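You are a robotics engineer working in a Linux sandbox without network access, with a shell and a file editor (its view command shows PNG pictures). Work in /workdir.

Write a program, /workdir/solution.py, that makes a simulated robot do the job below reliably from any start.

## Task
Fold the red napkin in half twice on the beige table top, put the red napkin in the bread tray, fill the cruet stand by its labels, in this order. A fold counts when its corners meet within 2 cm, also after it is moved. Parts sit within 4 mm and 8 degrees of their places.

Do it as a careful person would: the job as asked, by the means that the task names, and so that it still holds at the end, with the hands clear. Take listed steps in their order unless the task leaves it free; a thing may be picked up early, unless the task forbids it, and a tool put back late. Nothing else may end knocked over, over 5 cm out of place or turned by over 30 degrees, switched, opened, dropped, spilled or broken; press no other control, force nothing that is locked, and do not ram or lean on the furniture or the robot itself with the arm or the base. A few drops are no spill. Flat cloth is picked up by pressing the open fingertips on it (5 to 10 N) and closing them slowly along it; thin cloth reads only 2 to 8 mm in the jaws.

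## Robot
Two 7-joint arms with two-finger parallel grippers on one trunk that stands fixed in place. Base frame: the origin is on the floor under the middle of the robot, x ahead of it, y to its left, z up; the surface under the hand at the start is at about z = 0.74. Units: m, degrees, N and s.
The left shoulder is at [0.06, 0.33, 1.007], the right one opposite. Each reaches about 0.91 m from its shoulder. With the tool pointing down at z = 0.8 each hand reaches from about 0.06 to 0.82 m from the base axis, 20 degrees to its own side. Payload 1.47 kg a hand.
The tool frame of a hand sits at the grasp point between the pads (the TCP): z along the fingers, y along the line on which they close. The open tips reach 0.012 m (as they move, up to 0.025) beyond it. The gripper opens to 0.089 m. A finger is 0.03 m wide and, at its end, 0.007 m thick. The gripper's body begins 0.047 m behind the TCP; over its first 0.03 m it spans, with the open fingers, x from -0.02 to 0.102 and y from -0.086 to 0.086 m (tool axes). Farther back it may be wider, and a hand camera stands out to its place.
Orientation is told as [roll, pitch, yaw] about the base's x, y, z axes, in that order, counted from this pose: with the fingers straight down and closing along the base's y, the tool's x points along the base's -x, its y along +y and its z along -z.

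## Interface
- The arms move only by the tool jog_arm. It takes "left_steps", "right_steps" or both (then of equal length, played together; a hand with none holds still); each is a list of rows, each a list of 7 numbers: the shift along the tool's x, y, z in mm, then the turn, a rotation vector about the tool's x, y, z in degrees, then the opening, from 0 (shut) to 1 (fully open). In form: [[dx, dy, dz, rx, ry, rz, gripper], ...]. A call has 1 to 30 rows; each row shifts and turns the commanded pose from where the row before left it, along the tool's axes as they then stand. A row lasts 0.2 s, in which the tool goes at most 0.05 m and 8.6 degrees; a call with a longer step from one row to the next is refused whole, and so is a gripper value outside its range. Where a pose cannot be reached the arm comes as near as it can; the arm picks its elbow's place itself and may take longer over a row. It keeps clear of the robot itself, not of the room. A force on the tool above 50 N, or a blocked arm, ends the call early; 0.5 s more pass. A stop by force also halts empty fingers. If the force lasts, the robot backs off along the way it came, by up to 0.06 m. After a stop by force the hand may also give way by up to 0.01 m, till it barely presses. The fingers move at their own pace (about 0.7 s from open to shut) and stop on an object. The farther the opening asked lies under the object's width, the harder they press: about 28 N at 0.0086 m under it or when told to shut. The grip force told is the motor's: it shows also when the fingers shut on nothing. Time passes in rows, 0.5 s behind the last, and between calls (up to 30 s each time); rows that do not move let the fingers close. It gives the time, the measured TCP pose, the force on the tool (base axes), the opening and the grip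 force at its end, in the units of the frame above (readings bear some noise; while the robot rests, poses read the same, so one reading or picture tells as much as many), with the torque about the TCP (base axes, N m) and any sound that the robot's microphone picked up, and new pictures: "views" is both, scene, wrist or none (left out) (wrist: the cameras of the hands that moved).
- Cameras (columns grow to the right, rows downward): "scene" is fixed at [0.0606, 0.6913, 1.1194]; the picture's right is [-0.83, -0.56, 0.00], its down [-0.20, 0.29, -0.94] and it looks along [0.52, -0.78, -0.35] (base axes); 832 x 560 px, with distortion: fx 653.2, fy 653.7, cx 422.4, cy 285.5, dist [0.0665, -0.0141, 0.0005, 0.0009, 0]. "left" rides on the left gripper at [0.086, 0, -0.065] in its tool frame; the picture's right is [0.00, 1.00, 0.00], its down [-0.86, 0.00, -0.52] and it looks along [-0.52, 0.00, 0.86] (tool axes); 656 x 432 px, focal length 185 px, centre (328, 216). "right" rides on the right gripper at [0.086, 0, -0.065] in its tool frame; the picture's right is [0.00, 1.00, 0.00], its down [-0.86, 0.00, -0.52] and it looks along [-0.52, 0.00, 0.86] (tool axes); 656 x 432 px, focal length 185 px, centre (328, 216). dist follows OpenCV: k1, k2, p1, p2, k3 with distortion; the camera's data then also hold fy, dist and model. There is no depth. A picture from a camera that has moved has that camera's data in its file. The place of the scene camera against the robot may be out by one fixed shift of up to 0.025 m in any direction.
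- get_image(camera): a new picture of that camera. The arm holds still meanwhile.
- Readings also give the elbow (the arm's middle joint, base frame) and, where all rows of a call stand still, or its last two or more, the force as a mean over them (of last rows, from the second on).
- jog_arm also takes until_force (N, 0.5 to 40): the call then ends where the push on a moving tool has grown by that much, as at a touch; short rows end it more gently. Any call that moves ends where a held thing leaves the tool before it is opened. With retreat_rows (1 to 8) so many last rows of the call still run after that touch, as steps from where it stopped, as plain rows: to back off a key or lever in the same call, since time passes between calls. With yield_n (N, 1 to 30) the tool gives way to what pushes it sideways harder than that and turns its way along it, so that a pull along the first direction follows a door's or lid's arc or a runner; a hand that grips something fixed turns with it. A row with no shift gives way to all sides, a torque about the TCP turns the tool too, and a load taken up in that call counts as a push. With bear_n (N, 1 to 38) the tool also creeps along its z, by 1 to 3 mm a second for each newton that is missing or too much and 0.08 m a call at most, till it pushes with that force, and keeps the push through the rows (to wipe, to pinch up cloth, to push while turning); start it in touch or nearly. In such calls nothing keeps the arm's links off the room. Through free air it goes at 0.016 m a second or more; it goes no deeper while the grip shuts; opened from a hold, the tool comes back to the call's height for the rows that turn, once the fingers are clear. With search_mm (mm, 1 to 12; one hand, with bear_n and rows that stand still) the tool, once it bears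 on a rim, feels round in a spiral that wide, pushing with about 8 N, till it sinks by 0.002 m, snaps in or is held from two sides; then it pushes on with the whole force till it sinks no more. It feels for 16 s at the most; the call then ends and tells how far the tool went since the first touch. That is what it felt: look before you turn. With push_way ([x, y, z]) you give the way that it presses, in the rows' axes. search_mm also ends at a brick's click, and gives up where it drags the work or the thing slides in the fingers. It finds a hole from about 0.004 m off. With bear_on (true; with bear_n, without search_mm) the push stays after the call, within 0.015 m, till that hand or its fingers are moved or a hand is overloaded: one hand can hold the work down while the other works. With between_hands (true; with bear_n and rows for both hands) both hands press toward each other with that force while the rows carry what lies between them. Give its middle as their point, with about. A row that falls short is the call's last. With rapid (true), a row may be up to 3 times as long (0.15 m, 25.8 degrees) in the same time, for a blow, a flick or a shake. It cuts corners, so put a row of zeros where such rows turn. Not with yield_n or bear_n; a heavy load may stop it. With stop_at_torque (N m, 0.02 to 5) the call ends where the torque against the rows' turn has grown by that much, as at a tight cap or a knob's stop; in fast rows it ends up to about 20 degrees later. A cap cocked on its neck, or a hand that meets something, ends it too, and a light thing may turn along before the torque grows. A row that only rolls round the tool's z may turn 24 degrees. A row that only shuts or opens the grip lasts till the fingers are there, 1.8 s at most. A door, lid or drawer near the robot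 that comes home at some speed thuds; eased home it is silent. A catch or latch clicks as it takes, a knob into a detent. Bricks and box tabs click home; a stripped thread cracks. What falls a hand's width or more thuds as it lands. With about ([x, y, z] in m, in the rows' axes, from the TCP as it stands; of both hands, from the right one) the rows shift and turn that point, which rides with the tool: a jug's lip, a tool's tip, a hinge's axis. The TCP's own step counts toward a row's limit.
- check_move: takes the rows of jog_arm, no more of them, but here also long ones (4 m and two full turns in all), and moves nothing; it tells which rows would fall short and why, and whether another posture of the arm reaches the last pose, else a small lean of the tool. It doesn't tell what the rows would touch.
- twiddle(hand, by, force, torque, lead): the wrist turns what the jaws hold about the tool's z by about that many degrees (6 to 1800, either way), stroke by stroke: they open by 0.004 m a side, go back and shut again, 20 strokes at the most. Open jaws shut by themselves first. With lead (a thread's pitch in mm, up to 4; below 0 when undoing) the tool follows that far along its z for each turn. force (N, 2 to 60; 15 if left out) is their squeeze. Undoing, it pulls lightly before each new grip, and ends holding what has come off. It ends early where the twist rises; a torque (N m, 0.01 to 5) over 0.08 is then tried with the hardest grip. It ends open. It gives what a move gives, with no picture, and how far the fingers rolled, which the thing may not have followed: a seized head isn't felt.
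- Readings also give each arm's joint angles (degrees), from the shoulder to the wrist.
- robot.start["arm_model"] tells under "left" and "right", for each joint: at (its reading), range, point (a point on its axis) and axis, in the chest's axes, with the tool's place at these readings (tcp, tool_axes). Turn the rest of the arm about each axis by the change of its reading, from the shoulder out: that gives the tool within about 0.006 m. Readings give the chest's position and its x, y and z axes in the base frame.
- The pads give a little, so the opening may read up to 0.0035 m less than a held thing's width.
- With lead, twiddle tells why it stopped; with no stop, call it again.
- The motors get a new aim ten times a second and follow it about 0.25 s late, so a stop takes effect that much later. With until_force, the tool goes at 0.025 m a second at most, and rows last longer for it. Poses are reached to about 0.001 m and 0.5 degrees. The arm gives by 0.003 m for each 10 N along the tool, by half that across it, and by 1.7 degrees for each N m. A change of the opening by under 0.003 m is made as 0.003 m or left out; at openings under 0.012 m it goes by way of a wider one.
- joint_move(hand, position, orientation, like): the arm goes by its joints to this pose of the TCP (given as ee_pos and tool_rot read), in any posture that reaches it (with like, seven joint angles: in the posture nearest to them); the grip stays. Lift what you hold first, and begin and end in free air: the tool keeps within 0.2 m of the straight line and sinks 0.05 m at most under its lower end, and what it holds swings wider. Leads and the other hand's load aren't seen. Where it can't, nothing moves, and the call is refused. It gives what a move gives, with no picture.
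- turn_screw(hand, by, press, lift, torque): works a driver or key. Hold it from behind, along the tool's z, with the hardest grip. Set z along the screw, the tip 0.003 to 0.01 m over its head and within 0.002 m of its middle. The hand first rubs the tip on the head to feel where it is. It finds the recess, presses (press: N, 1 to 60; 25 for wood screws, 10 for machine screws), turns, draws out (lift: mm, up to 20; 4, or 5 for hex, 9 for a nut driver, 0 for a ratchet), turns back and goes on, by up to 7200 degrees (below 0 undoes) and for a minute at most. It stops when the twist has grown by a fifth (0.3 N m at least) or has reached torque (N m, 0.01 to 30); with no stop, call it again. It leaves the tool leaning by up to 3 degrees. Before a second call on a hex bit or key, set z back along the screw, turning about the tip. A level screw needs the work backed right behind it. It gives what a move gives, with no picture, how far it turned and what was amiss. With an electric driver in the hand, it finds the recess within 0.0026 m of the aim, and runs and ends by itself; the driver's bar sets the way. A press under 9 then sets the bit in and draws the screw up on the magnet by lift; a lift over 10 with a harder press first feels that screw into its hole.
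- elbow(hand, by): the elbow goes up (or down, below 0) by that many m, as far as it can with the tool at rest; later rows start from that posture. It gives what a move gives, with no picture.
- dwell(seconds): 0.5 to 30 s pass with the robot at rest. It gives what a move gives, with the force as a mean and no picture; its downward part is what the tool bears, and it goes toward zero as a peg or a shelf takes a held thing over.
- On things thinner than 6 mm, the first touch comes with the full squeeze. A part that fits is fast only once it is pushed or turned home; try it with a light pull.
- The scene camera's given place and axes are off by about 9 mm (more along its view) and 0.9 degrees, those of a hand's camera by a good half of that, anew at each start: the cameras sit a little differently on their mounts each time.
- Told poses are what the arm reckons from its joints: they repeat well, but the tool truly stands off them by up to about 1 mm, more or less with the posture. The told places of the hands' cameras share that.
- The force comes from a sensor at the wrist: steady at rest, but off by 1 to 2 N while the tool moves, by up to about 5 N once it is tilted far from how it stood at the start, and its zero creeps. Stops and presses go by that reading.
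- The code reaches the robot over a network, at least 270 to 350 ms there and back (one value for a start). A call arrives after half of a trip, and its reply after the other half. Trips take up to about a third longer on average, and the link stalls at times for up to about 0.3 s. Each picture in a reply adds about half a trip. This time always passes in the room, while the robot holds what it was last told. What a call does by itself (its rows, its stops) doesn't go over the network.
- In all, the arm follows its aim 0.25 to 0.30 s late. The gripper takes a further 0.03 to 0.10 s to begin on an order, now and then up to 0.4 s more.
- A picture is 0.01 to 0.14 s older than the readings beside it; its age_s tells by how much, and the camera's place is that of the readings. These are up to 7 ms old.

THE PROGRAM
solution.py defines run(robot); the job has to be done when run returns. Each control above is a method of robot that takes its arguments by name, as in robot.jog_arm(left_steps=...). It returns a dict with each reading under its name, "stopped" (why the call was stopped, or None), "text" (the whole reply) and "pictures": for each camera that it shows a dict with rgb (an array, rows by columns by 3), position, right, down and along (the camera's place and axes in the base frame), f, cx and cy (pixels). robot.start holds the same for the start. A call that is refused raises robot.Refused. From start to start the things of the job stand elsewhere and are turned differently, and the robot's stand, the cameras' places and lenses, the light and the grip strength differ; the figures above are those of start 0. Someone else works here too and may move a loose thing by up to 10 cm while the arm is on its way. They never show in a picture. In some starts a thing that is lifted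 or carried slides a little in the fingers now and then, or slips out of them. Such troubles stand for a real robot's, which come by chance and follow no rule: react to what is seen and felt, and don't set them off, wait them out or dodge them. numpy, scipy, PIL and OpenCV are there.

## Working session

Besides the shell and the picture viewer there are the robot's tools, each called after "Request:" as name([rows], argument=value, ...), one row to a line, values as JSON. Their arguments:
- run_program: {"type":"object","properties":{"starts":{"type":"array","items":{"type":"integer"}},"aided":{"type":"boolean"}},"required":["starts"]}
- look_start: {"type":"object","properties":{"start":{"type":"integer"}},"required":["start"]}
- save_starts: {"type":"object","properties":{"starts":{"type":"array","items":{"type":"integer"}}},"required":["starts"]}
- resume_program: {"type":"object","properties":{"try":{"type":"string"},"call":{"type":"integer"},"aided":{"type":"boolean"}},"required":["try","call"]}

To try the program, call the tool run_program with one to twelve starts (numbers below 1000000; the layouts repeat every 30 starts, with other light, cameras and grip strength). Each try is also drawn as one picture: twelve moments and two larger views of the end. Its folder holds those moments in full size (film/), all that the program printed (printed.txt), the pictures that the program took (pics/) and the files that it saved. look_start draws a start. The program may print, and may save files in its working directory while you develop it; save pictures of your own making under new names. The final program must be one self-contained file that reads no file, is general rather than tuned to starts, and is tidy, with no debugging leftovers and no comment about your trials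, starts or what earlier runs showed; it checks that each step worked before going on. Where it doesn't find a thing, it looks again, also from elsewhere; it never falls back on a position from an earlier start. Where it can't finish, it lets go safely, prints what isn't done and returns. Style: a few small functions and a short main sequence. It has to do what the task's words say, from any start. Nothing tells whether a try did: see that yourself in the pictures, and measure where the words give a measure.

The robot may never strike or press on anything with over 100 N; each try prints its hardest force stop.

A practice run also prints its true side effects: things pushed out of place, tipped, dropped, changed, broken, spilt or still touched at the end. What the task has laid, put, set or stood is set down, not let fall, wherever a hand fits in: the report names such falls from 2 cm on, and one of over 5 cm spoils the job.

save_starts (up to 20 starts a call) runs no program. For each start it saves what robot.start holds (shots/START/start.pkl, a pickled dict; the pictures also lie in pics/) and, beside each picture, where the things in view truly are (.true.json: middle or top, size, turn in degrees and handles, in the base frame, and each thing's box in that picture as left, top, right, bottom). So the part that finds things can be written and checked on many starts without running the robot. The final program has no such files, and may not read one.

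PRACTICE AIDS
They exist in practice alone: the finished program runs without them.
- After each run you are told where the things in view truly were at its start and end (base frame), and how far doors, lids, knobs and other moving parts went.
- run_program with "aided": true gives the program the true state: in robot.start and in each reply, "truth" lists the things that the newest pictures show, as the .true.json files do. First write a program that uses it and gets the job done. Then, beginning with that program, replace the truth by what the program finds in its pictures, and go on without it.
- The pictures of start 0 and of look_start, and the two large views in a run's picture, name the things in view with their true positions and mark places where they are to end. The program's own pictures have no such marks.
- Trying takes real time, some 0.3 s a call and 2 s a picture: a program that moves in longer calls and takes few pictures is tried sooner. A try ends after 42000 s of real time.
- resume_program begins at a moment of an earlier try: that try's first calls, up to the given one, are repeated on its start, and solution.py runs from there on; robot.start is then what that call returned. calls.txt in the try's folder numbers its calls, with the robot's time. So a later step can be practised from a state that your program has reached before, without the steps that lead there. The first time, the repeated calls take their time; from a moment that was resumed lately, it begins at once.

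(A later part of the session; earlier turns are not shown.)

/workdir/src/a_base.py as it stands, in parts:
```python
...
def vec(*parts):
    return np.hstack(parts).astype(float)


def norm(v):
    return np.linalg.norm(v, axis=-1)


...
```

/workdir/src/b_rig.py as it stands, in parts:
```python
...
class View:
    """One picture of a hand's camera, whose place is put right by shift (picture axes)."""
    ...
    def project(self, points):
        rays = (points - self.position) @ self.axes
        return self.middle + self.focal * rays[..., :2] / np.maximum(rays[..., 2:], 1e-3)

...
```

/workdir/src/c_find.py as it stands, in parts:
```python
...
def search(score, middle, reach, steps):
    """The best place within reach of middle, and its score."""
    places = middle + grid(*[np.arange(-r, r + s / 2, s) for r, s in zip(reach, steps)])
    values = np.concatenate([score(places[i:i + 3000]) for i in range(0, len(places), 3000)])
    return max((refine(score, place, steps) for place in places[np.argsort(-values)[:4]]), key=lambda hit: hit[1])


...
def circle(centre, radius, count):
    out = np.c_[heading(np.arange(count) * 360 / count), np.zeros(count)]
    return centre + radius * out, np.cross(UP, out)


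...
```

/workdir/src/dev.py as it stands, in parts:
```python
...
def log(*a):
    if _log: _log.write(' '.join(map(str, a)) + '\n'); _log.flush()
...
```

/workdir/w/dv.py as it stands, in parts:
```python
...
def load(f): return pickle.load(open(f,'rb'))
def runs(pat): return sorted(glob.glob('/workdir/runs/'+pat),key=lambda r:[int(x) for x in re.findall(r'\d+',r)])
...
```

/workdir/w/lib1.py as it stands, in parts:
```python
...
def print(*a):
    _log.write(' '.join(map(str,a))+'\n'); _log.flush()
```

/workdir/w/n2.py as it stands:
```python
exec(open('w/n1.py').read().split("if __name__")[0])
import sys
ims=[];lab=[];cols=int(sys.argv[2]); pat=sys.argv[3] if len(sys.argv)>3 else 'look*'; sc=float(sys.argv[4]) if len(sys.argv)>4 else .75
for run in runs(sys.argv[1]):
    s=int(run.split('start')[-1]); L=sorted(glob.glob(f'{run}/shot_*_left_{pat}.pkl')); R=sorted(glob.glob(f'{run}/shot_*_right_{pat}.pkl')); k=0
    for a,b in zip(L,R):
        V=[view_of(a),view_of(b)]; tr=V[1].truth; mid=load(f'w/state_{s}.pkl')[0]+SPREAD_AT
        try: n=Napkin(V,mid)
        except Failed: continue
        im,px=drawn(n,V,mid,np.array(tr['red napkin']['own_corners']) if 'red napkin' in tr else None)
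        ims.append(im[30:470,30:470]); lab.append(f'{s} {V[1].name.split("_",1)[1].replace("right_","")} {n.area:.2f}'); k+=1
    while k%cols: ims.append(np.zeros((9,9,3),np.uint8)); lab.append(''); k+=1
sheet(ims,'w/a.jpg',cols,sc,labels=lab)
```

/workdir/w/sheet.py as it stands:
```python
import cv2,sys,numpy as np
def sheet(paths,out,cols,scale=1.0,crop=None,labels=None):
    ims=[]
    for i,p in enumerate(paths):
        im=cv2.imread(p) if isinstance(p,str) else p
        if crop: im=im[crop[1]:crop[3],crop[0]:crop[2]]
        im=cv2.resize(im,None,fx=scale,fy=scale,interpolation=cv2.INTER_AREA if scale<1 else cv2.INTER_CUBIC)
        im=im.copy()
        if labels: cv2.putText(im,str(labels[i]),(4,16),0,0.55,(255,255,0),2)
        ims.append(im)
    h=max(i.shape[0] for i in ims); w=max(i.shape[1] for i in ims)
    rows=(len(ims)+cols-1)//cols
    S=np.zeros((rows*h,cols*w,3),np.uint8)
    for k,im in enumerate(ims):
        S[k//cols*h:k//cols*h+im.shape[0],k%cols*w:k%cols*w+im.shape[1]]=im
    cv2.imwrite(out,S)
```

```bash
cd /workdir; python3 w/sum.py '025*' 1; python3 w/n2.py '025*' 8 'look*' 0.42
```

```text
025_start8  |R0 #10 a0.201 T w36 w28  |R1 #24 a0.373 H w24 w20  |R2 #36 a0.946 [277 320 d407/431] w20 w20 laid[29 52]  |RF1 #52 a0.485 [26 41] w84 w32 hang[21 37]  |RF2 #71 a0.269 w36 w888 hang<22 26 121> laid<18 26 92> tray<33 43 123>
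025_start38  |R0 #10 a0.213 T w29 w23  |R1 #24 a0.395 H w23 w20  |R2 #37 a0.909 [284 330 d429/452] w20 w23 laid[26 62]  |RF1 #54 a0.526 [6 45] w29 w41 hang[25 31] laid<20 27 59>  |RF2 #73 a0.261 <14 18 32> w35 w887 hang<6 15 27> laid<7 15 28> tray<6 13 33>
025_start45  |R0 #11 a0.206 T w29 w24  |R1 #25 a0.434 H w24 w61  |R2 #38 a0.928 [254 330 d392/455] H w24 w24  |R3 #51 a0.911 H w19 w19  |R4 #64 a0.991 [278 333 d399/472] H SHORT [('left', array([ 0.631,  0.361,  0.847, -1.9  , -0.09 ,  0.303] SHORT [('left', array([ 0.63 ,  0.361,  0.872, -1.9  , -0.09 ,  0.303]  |R5 #69 a0.989 [278 333 d399/472] H w19 w16  |R6 #82 a0.959 [276 335 d397/455] w24 w24 laid[27 46]  |RF1 #99 a0.482 [4 51] w35 w29 hang[24 43] laid<16 32 74>  |RF2 #118 a0.229 <14 30 62> w104 w883 laid<20 42 98> tray<19 43 98>
025_start79 STOP:right hand): the arm was blocked; the commanded pose is now the measur  |R0 #11 a0.215 T w28 w16  |R1 #25 a0.461 H w21 w28  |R2 #37 a0.89 H w23 w23  |R3 #49 a0.959 [320 325 d445/467] w21 w23 laid[26 26]  |RF1 #65 a0.514 [14 20] w23 w87  |RF2 #77 a0.509 [9 20] w28 w60 hang[15 45] half<17 68 134> laid<12 18 77>  |RF2 #96 a0.25 <17 18 80> w32 w888
025_start98  |R0 #11 a0.21 T w27 w27  |R1 #25 a0.458 H w24 w32  |R2 #38 a0.904 H w20 w24  |R3 #51 a1.001 [326 331 d458/472] w24 w24 laid[28 29]  |RF1 #68 a0.518 [8 13] w27 w108  |RF2 #87 a0.286 w20 w888  |RF3 #101 a0.285 w24 w888 REFUSED joint_move it found no way there; nothing moved
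025_start135  |R0 #10 a0.206 T w36 w20  |R1 #24 a0.366 H w20 w24 SHORT [('left', array([ 0.625,  0.319,  0.838, 90.3  ,  0.001, -0.1  ]  |R2 #36 a0.916 [262 316 d371/451] H w24 w20  |R3 #48 a0.967 [281 328 d386/463] H w20 w20  |R4 #60 a1.025 [318 331 d453/469] w24 w20 laid[22 27]  |RF1 #76 a0.523 [14 21] w28 w28 hang[14 27] laid<5 13 44>  |RF2 #95 a0.255 <3 13 28> w125 w888 laid<5 14 42> tray<2 6 26>
```

View /workdir/w/a.jpg

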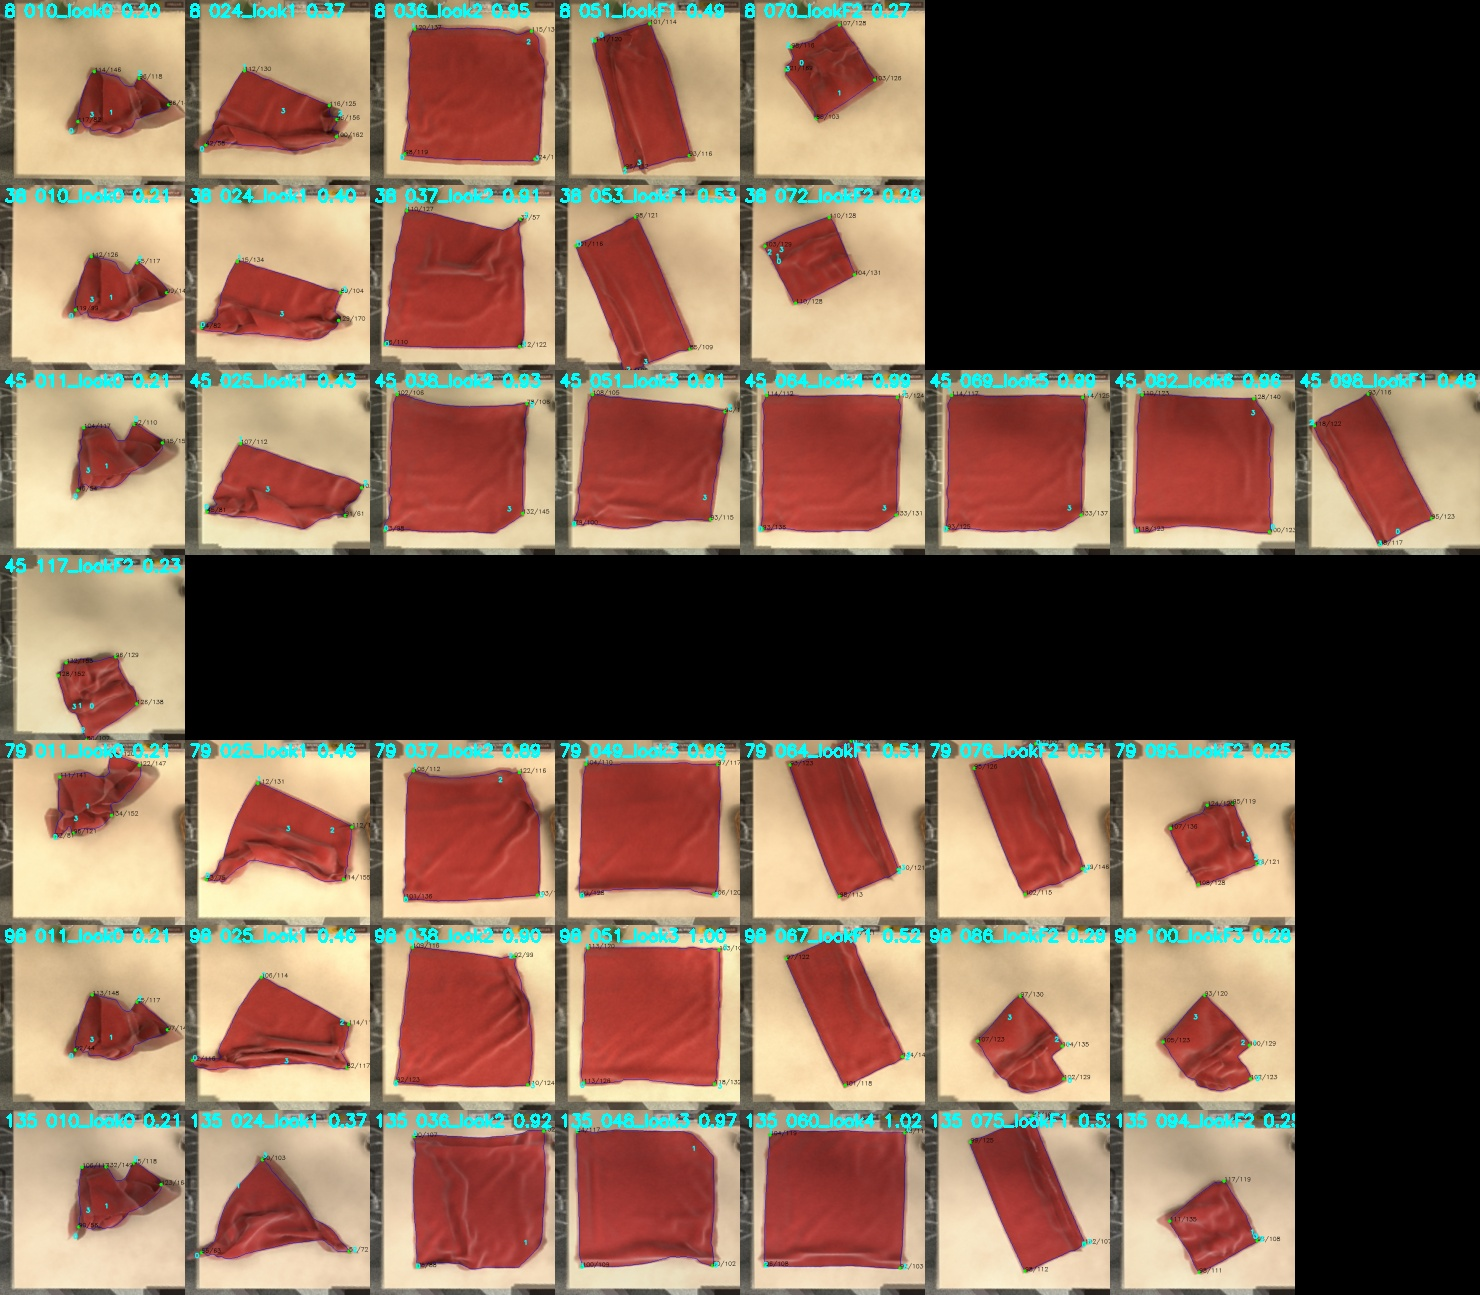

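```bash
cd /workdir; cat > w/r2.py <<'E'
import re,glob,sys,numpy as np
num=lambda s:[float(x) for x in re.findall(r'-?\d+\.?\d*(?:e-?\d+)?',s)]
for run in sorted(glob.glob('/workdir/runs/'+sys.argv[1])):
    print(run.split('/')[-1]); tg=None; P={}
    for l in open(run+'/log.txt'):
        m=re.search(r' (\w+) (left|right) \[([^\]]*)\]',l)
        if m: P[m[2]]=np.array(num(m[3]))
        if l.startswith('targets'):
            tg=np.array(num(l[:l.index('span')])).reshape(2,2); u=(tg[0]-tg[1])/np.linalg.norm(tg[0]-tg[1]); print('  span',l.split('span')[1].strip()); first=True
        elif 'NAP' in l and tg is not None:
            c=np.array(num(l[l.index('[['):l.index(']]')])).reshape(4,3); tag=l.split()[1]; tag='end' if tag[0]=='[' else tag
            if first:
                w=np.array([u[1],-u[0]]); hi=c[:,2]>np.median(c[:,2]); w*=np.sign((tg.mean(0)-c[hi,:2].mean(0))@w); first=False; own=np.linalg.norm(c[:,None,:2]-tg,axis=2).argmin(1); 
                if np.linalg.norm(tg[0]-tg[1])<.22: own[:]=np.linalg.norm(c[~hi,:2].mean(0)-tg,axis=1).argmin()
            print('   %-5s'%tag,'  '.join('%s%s(%4.0f %4.0f z%2.0f)'%('H' if hi[i] else 'f','LR'[own[i]],1e3*(c[i,:2]-tg[own[i]])@w,1e3*(c[i,:2]-tg[own[i]])@u*(1-2*own[i]),1e3*(c[i,2]-.74)) for i in np.lexsort((hi,own))))
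            if tag=='end': tg=None
E
python3 w/r2.py '025*' | grep -v half
```

```text
025_start135
  span 0.331 0.324
   laid  fL(   2    6 z12)  HL( -24    1 z 4)  fR(  -1   -4 z 3)  HR( -23   -1 z 2)
   end   fL(  11    3 z10)  HL(  -9   -5 z 7)  fR(  -1   -4 z 1)  HR( -15   -4 z 2)
  span 0.157 0.158
   laid  fR( -22   -9 z 1)  fR(   2    3 z 1)  HR( -40  -10 z 4)  HR( -27   -8 z 3)
   end   fR( -14   -8 z 1)  fR(   9    7 z 1)  HR(  -2   -6 z 4)  HR(  -1   -4 z 2)
025_start38
  span 0.329 0.327
   laid  fL(   2   -4 z 2)  HL( -25   -4 z 2)  fR(  23   -2 z10)  HR( -38   -1 z14)
   end   fL(   4   -4 z 1)  HL(   1   -7 z 5)  fR(  26   -2 z 6)  HR( -18   -1 z12)
  span 0.169 0.159
   laid  fL(   2    2 z 1)  fL( -10  -22 z 1)  HL( -53   -9 z19)  HL( -41   -8 z 3)
   end   fL(  -3    6 z 1)  fL(  -7  -21 z 1)  HL( -31   -6 z 8)  HL( -19   -8 z 2)
025_start45
  span 0.331 0.32
   laid  fL(   2    1 z 1)  HL( -25    4 z 2)  fR( -17   -3 z 9)  HR( -62   -7 z 2)
   end   fL(   9    1 z 1)  HL(   5   -2 z 2)  fR( -16   -1 z 8)  HR( -66   -8 z 2)
  span 0.128 0.144
   laid  fL( -41   -8 z 1)  fL(  18   -0 z 1)  HL( -44  -40 z 4)  HL( -52    3 z 6)
   end   fL( -37   -9 z 0)  fL(  16   16 z 1)  HL( -21  -32 z11)  HL( -43    4 z 1)
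025_start79
  span 0.328 0.316
   laid  fL(  -5    6 z17)  HL( -24   -4 z 3)  fR(   0   -5 z 2)  HR( -25    1 z 1)
   end   fL(  22   -3 z18)  HL(   4   -6 z10)  fR(  -1   -4 z 1)  HR( -15   -1 z 3)
  span 0.153 0.151
   laid  fR(   7    3 z 1)  fR( -69   -8 z 0)  HR( -40   -4 z 2)  HR( -52   -2 z 2)
   end   fR(  14    1 z 1)  fR( -65   -9 z 0)  HR(  -2   -4 z 6)  HR( -49   -3 z 2)
025_start8
  span 0.323 0.319
   laid  fL(   2    1 z 1)  HL( -26    7 z 1)  fR(  15   -3 z 3)  HR( -36  -10 z 6)
   end   fL(   2   -0 z 1)  HL( -23    6 z 1)  fR(  15   -2 z 3)  HR( -24  -13 z10)
  span 0.163 0.137
   laid  fL(-127  -59 z 7)  fL( -16   13 z 1)  HL( -37  -24 z 3)  HL(  30  -17 z 1)
   end   fL(-119  -58 z 6)  fL(  -4   12 z 1)  HL( -10  -23 z13)  HL(  41  -19 z 1)
025_start98
  span 0.33 0.315
   laid  fL(   1    2 z14)  HL( -25   -6 z 2)  fR(   2   -2 z 3)  HR( -25    6 z 1)
   end   fL(  10   -8 z 2)  HL(  -3   -9 z 2)  fR(   9   -2 z 1)  HR(   3    3 z 3)
  span 0.152 0.158
   laid  fR(  61  -48 z 1)  fR(  -3    7 z 1)  fR(-143  -60 z 3)  HR( -41    1 z 2)
   end   fR(  73  -29 z 1)  fR(  -2   13 z 1)  fR(-130  -71 z 2)  HR( -25   -3 z 4)
```

```bash
cd /workdir; python3 - <<'E'
exec(open('/workdir/w/dv.py').read())
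ims=[];lab=[]
for run in runs('025_start[179]*'):
    F=sorted(glob.glob(f'{run}/shot_*.pkl')); i0=[i for i,f in enumerate(F) if 'scene_lookF1' in f][0]; i1=[i for i,f in enumerate(F) if 'scene_lookF2' in f][-1]
    F=[f for f in F[i0:i1+1] if not re.search('(left|right)_look',f)][-9:]
    for f in F:
        d=load(f); v=View(d['pic']); im=d['pic']['rgb'][...,::-1].copy()
        if 'scene' in f: u=v.project(vec(d['truth']['red napkin']['centre'])); im=cv2.getRectSubPix(im,(440,330),(float(u[0]),float(u[1])))
        else: im=im[20:350,108:548]
        ims.append(im); lab.append(run.split('start')[-1]+' '+f.split('shot_')[1][4:-4])
sheet(ims,'/workdir/w/a.jpg',5,.7,labels=lab)
E
```

```text
(no output)
```

View /workdir/w/a.jpg

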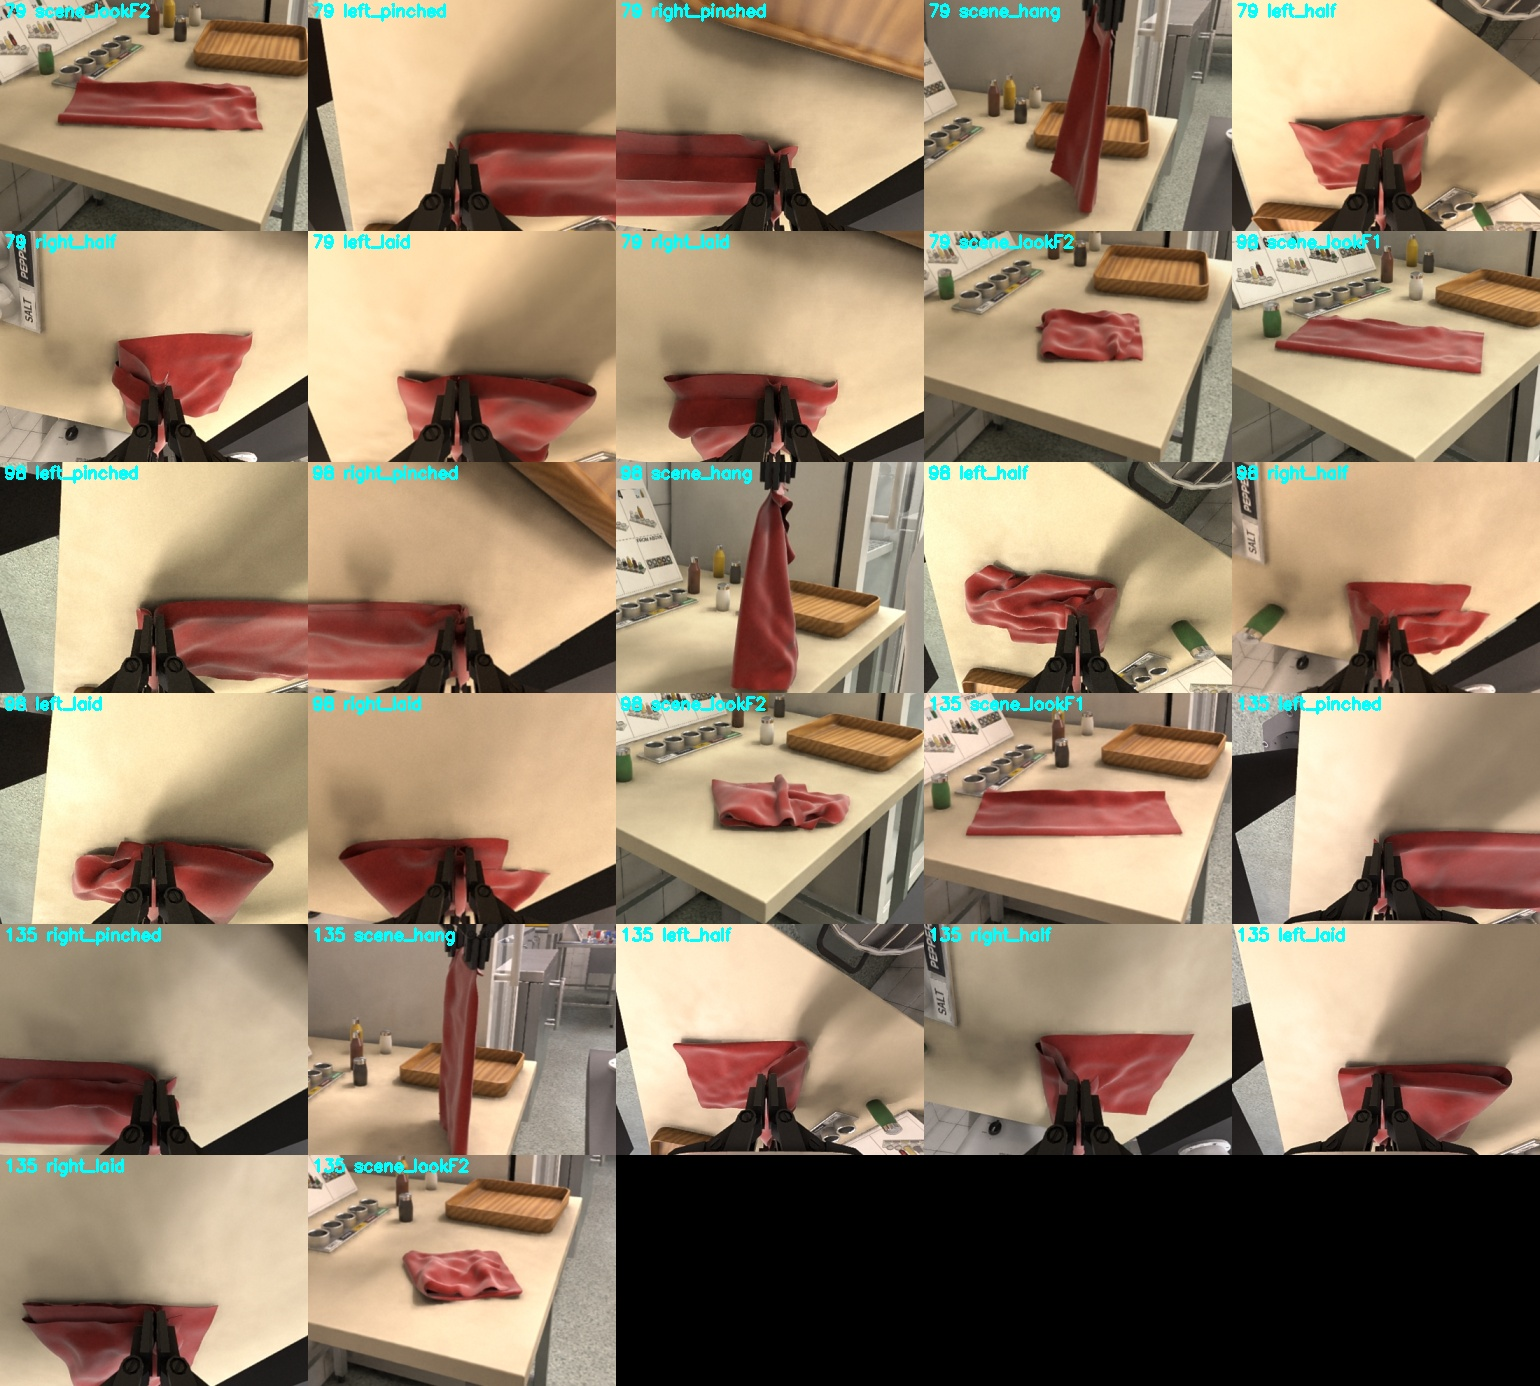

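```bash
cd /workdir; python3 w/r2.py '025*' | grep -A1 'span 0.3' | grep half; python3 - <<'E'
exec(open('/workdir/w/dv.py').read())
ims=[];lab=[]
for s,pats in ((8,('right_half','right_laid','left_tray')),(38,('right_half','right_laid','left_tray')),(45,('right_half',)),(79,('left_half','left_laid')),(135,('left_tray',))):
    F=sorted(glob.glob(f'runs/025_start{s}/shot_*.pkl')); i0=[i for i,f in enumerate(F) if 'left_half' in f][0]
    for p in pats:
        f=[f for f in F[i0:] if p in f][0]; d=load(f); v=View(d['pic'],d['shift']); im=d['pic']['rgb'][...,::-1].copy()
        for u in v.project(np.array(d['truth']['red napkin']['own_corners'])): cv2.circle(im,tuple(map(int,u)),3,(255,255,0),1)
        ims.append(im[30:360,60:600]); lab.append(f'{s} {p}')
sheet(ims,'/workdir/w/a.jpg',4,.7,labels=lab)
E
```

```text
   half  fL(  -0    4 z 9)  HL(-123   -3 z76)  fR(  -5   -2 z 5)  HR(-123    4 z76)
   half  fL(   4   -1 z 1)  HL(-120   11 z74)  fR(   5   -5 z 9)  HR(-121  -15 z96)
   half  fL(   1    0 z 1)  HL(-122    4 z76)  fR( -16  -13 z26)  HR(-131   -6 z63)
   half  fL(  -6    2 z12)  HL(-123  -17 z75)  fR(   0   -3 z 2)  HR(-125   14 z76)
   half  fL(  -0    1 z 1)  HL( -70   13 z76)  fR(  -1    0 z 4)  HR(-124  -20 z87)
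   half  fL(  -3    3 z 8)  HL(-123  -11 z75)  fR(   2   -1 z 2)  HR(-124   12 z77)
```

View /workdir/w/a.jpg

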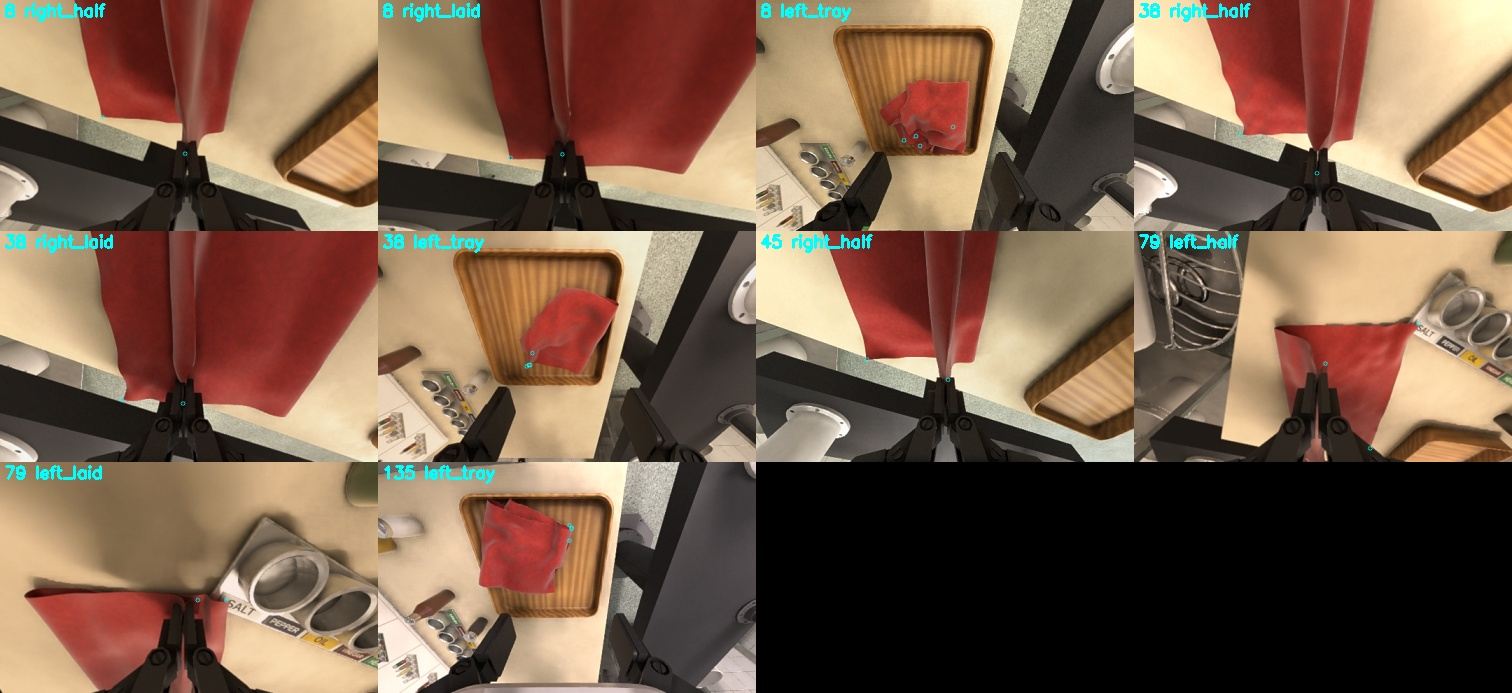

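```bash
cd /workdir; ls; ls src w; wc -l src/*; cat mk.sh
```

```text
mk.sh
pics
runs
shots
solution.py
src
start0
w
src:
a_base.py
b_rig.py
c_find.py
d_cruets.py
dev.py
e_napkin.py
f_cloth.py

w:
a.jpg
a.png
b.jpg
c1.py
cal.py
cl.py
dv.py
e1.py
e2.py
e3.py
e4.py
edges.pkl
f1.py
f2.py
f3.py
f4.py
f_cloth_mid.py
f_cloth_old.py
k1.py
k2.py
k3.py
k4.py
k5.py
kin0.py
lay.py
lg.sh
lib0.py
lib1.py
n1.py
n2.py
n3.py
n4.py
n5.py
n6.py
n7.log
n7.py
n8.py
outlines.pkl
r1.py
r2.py
s1.py
sc0.jpg
sc15.jpg
sheet.py
show.sh
state_105.pkl
state_109.pkl
state_135.pkl
state_15.pkl
state_19.pkl
state_2.pkl
state_38.pkl
state_45.pkl
state_49.pkl
state_68.pkl
state_75.pkl
state_79.pkl
state_8.pkl
state_98.pkl
sum.py
t1.py
t2.py
v1.py
v2.py
v3.py
view.py
x1.py
x2.py
x3.py
x4.py
x5.py
x6.py
x7.py
x8.py
  145 src/a_base.py
  180 src/b_rig.py
  117 src/c_find.py
   57 src/d_cruets.py
   75 src/dev.py
   82 src/e_napkin.py
  313 src/f_cloth.py
  969 total
#!/bin/sh
cd /workdir; cat src/[a-h]_*.py src/dev.py w/$1.py > solution.py; python3 -c "import solution" && wc -l solution.py
```

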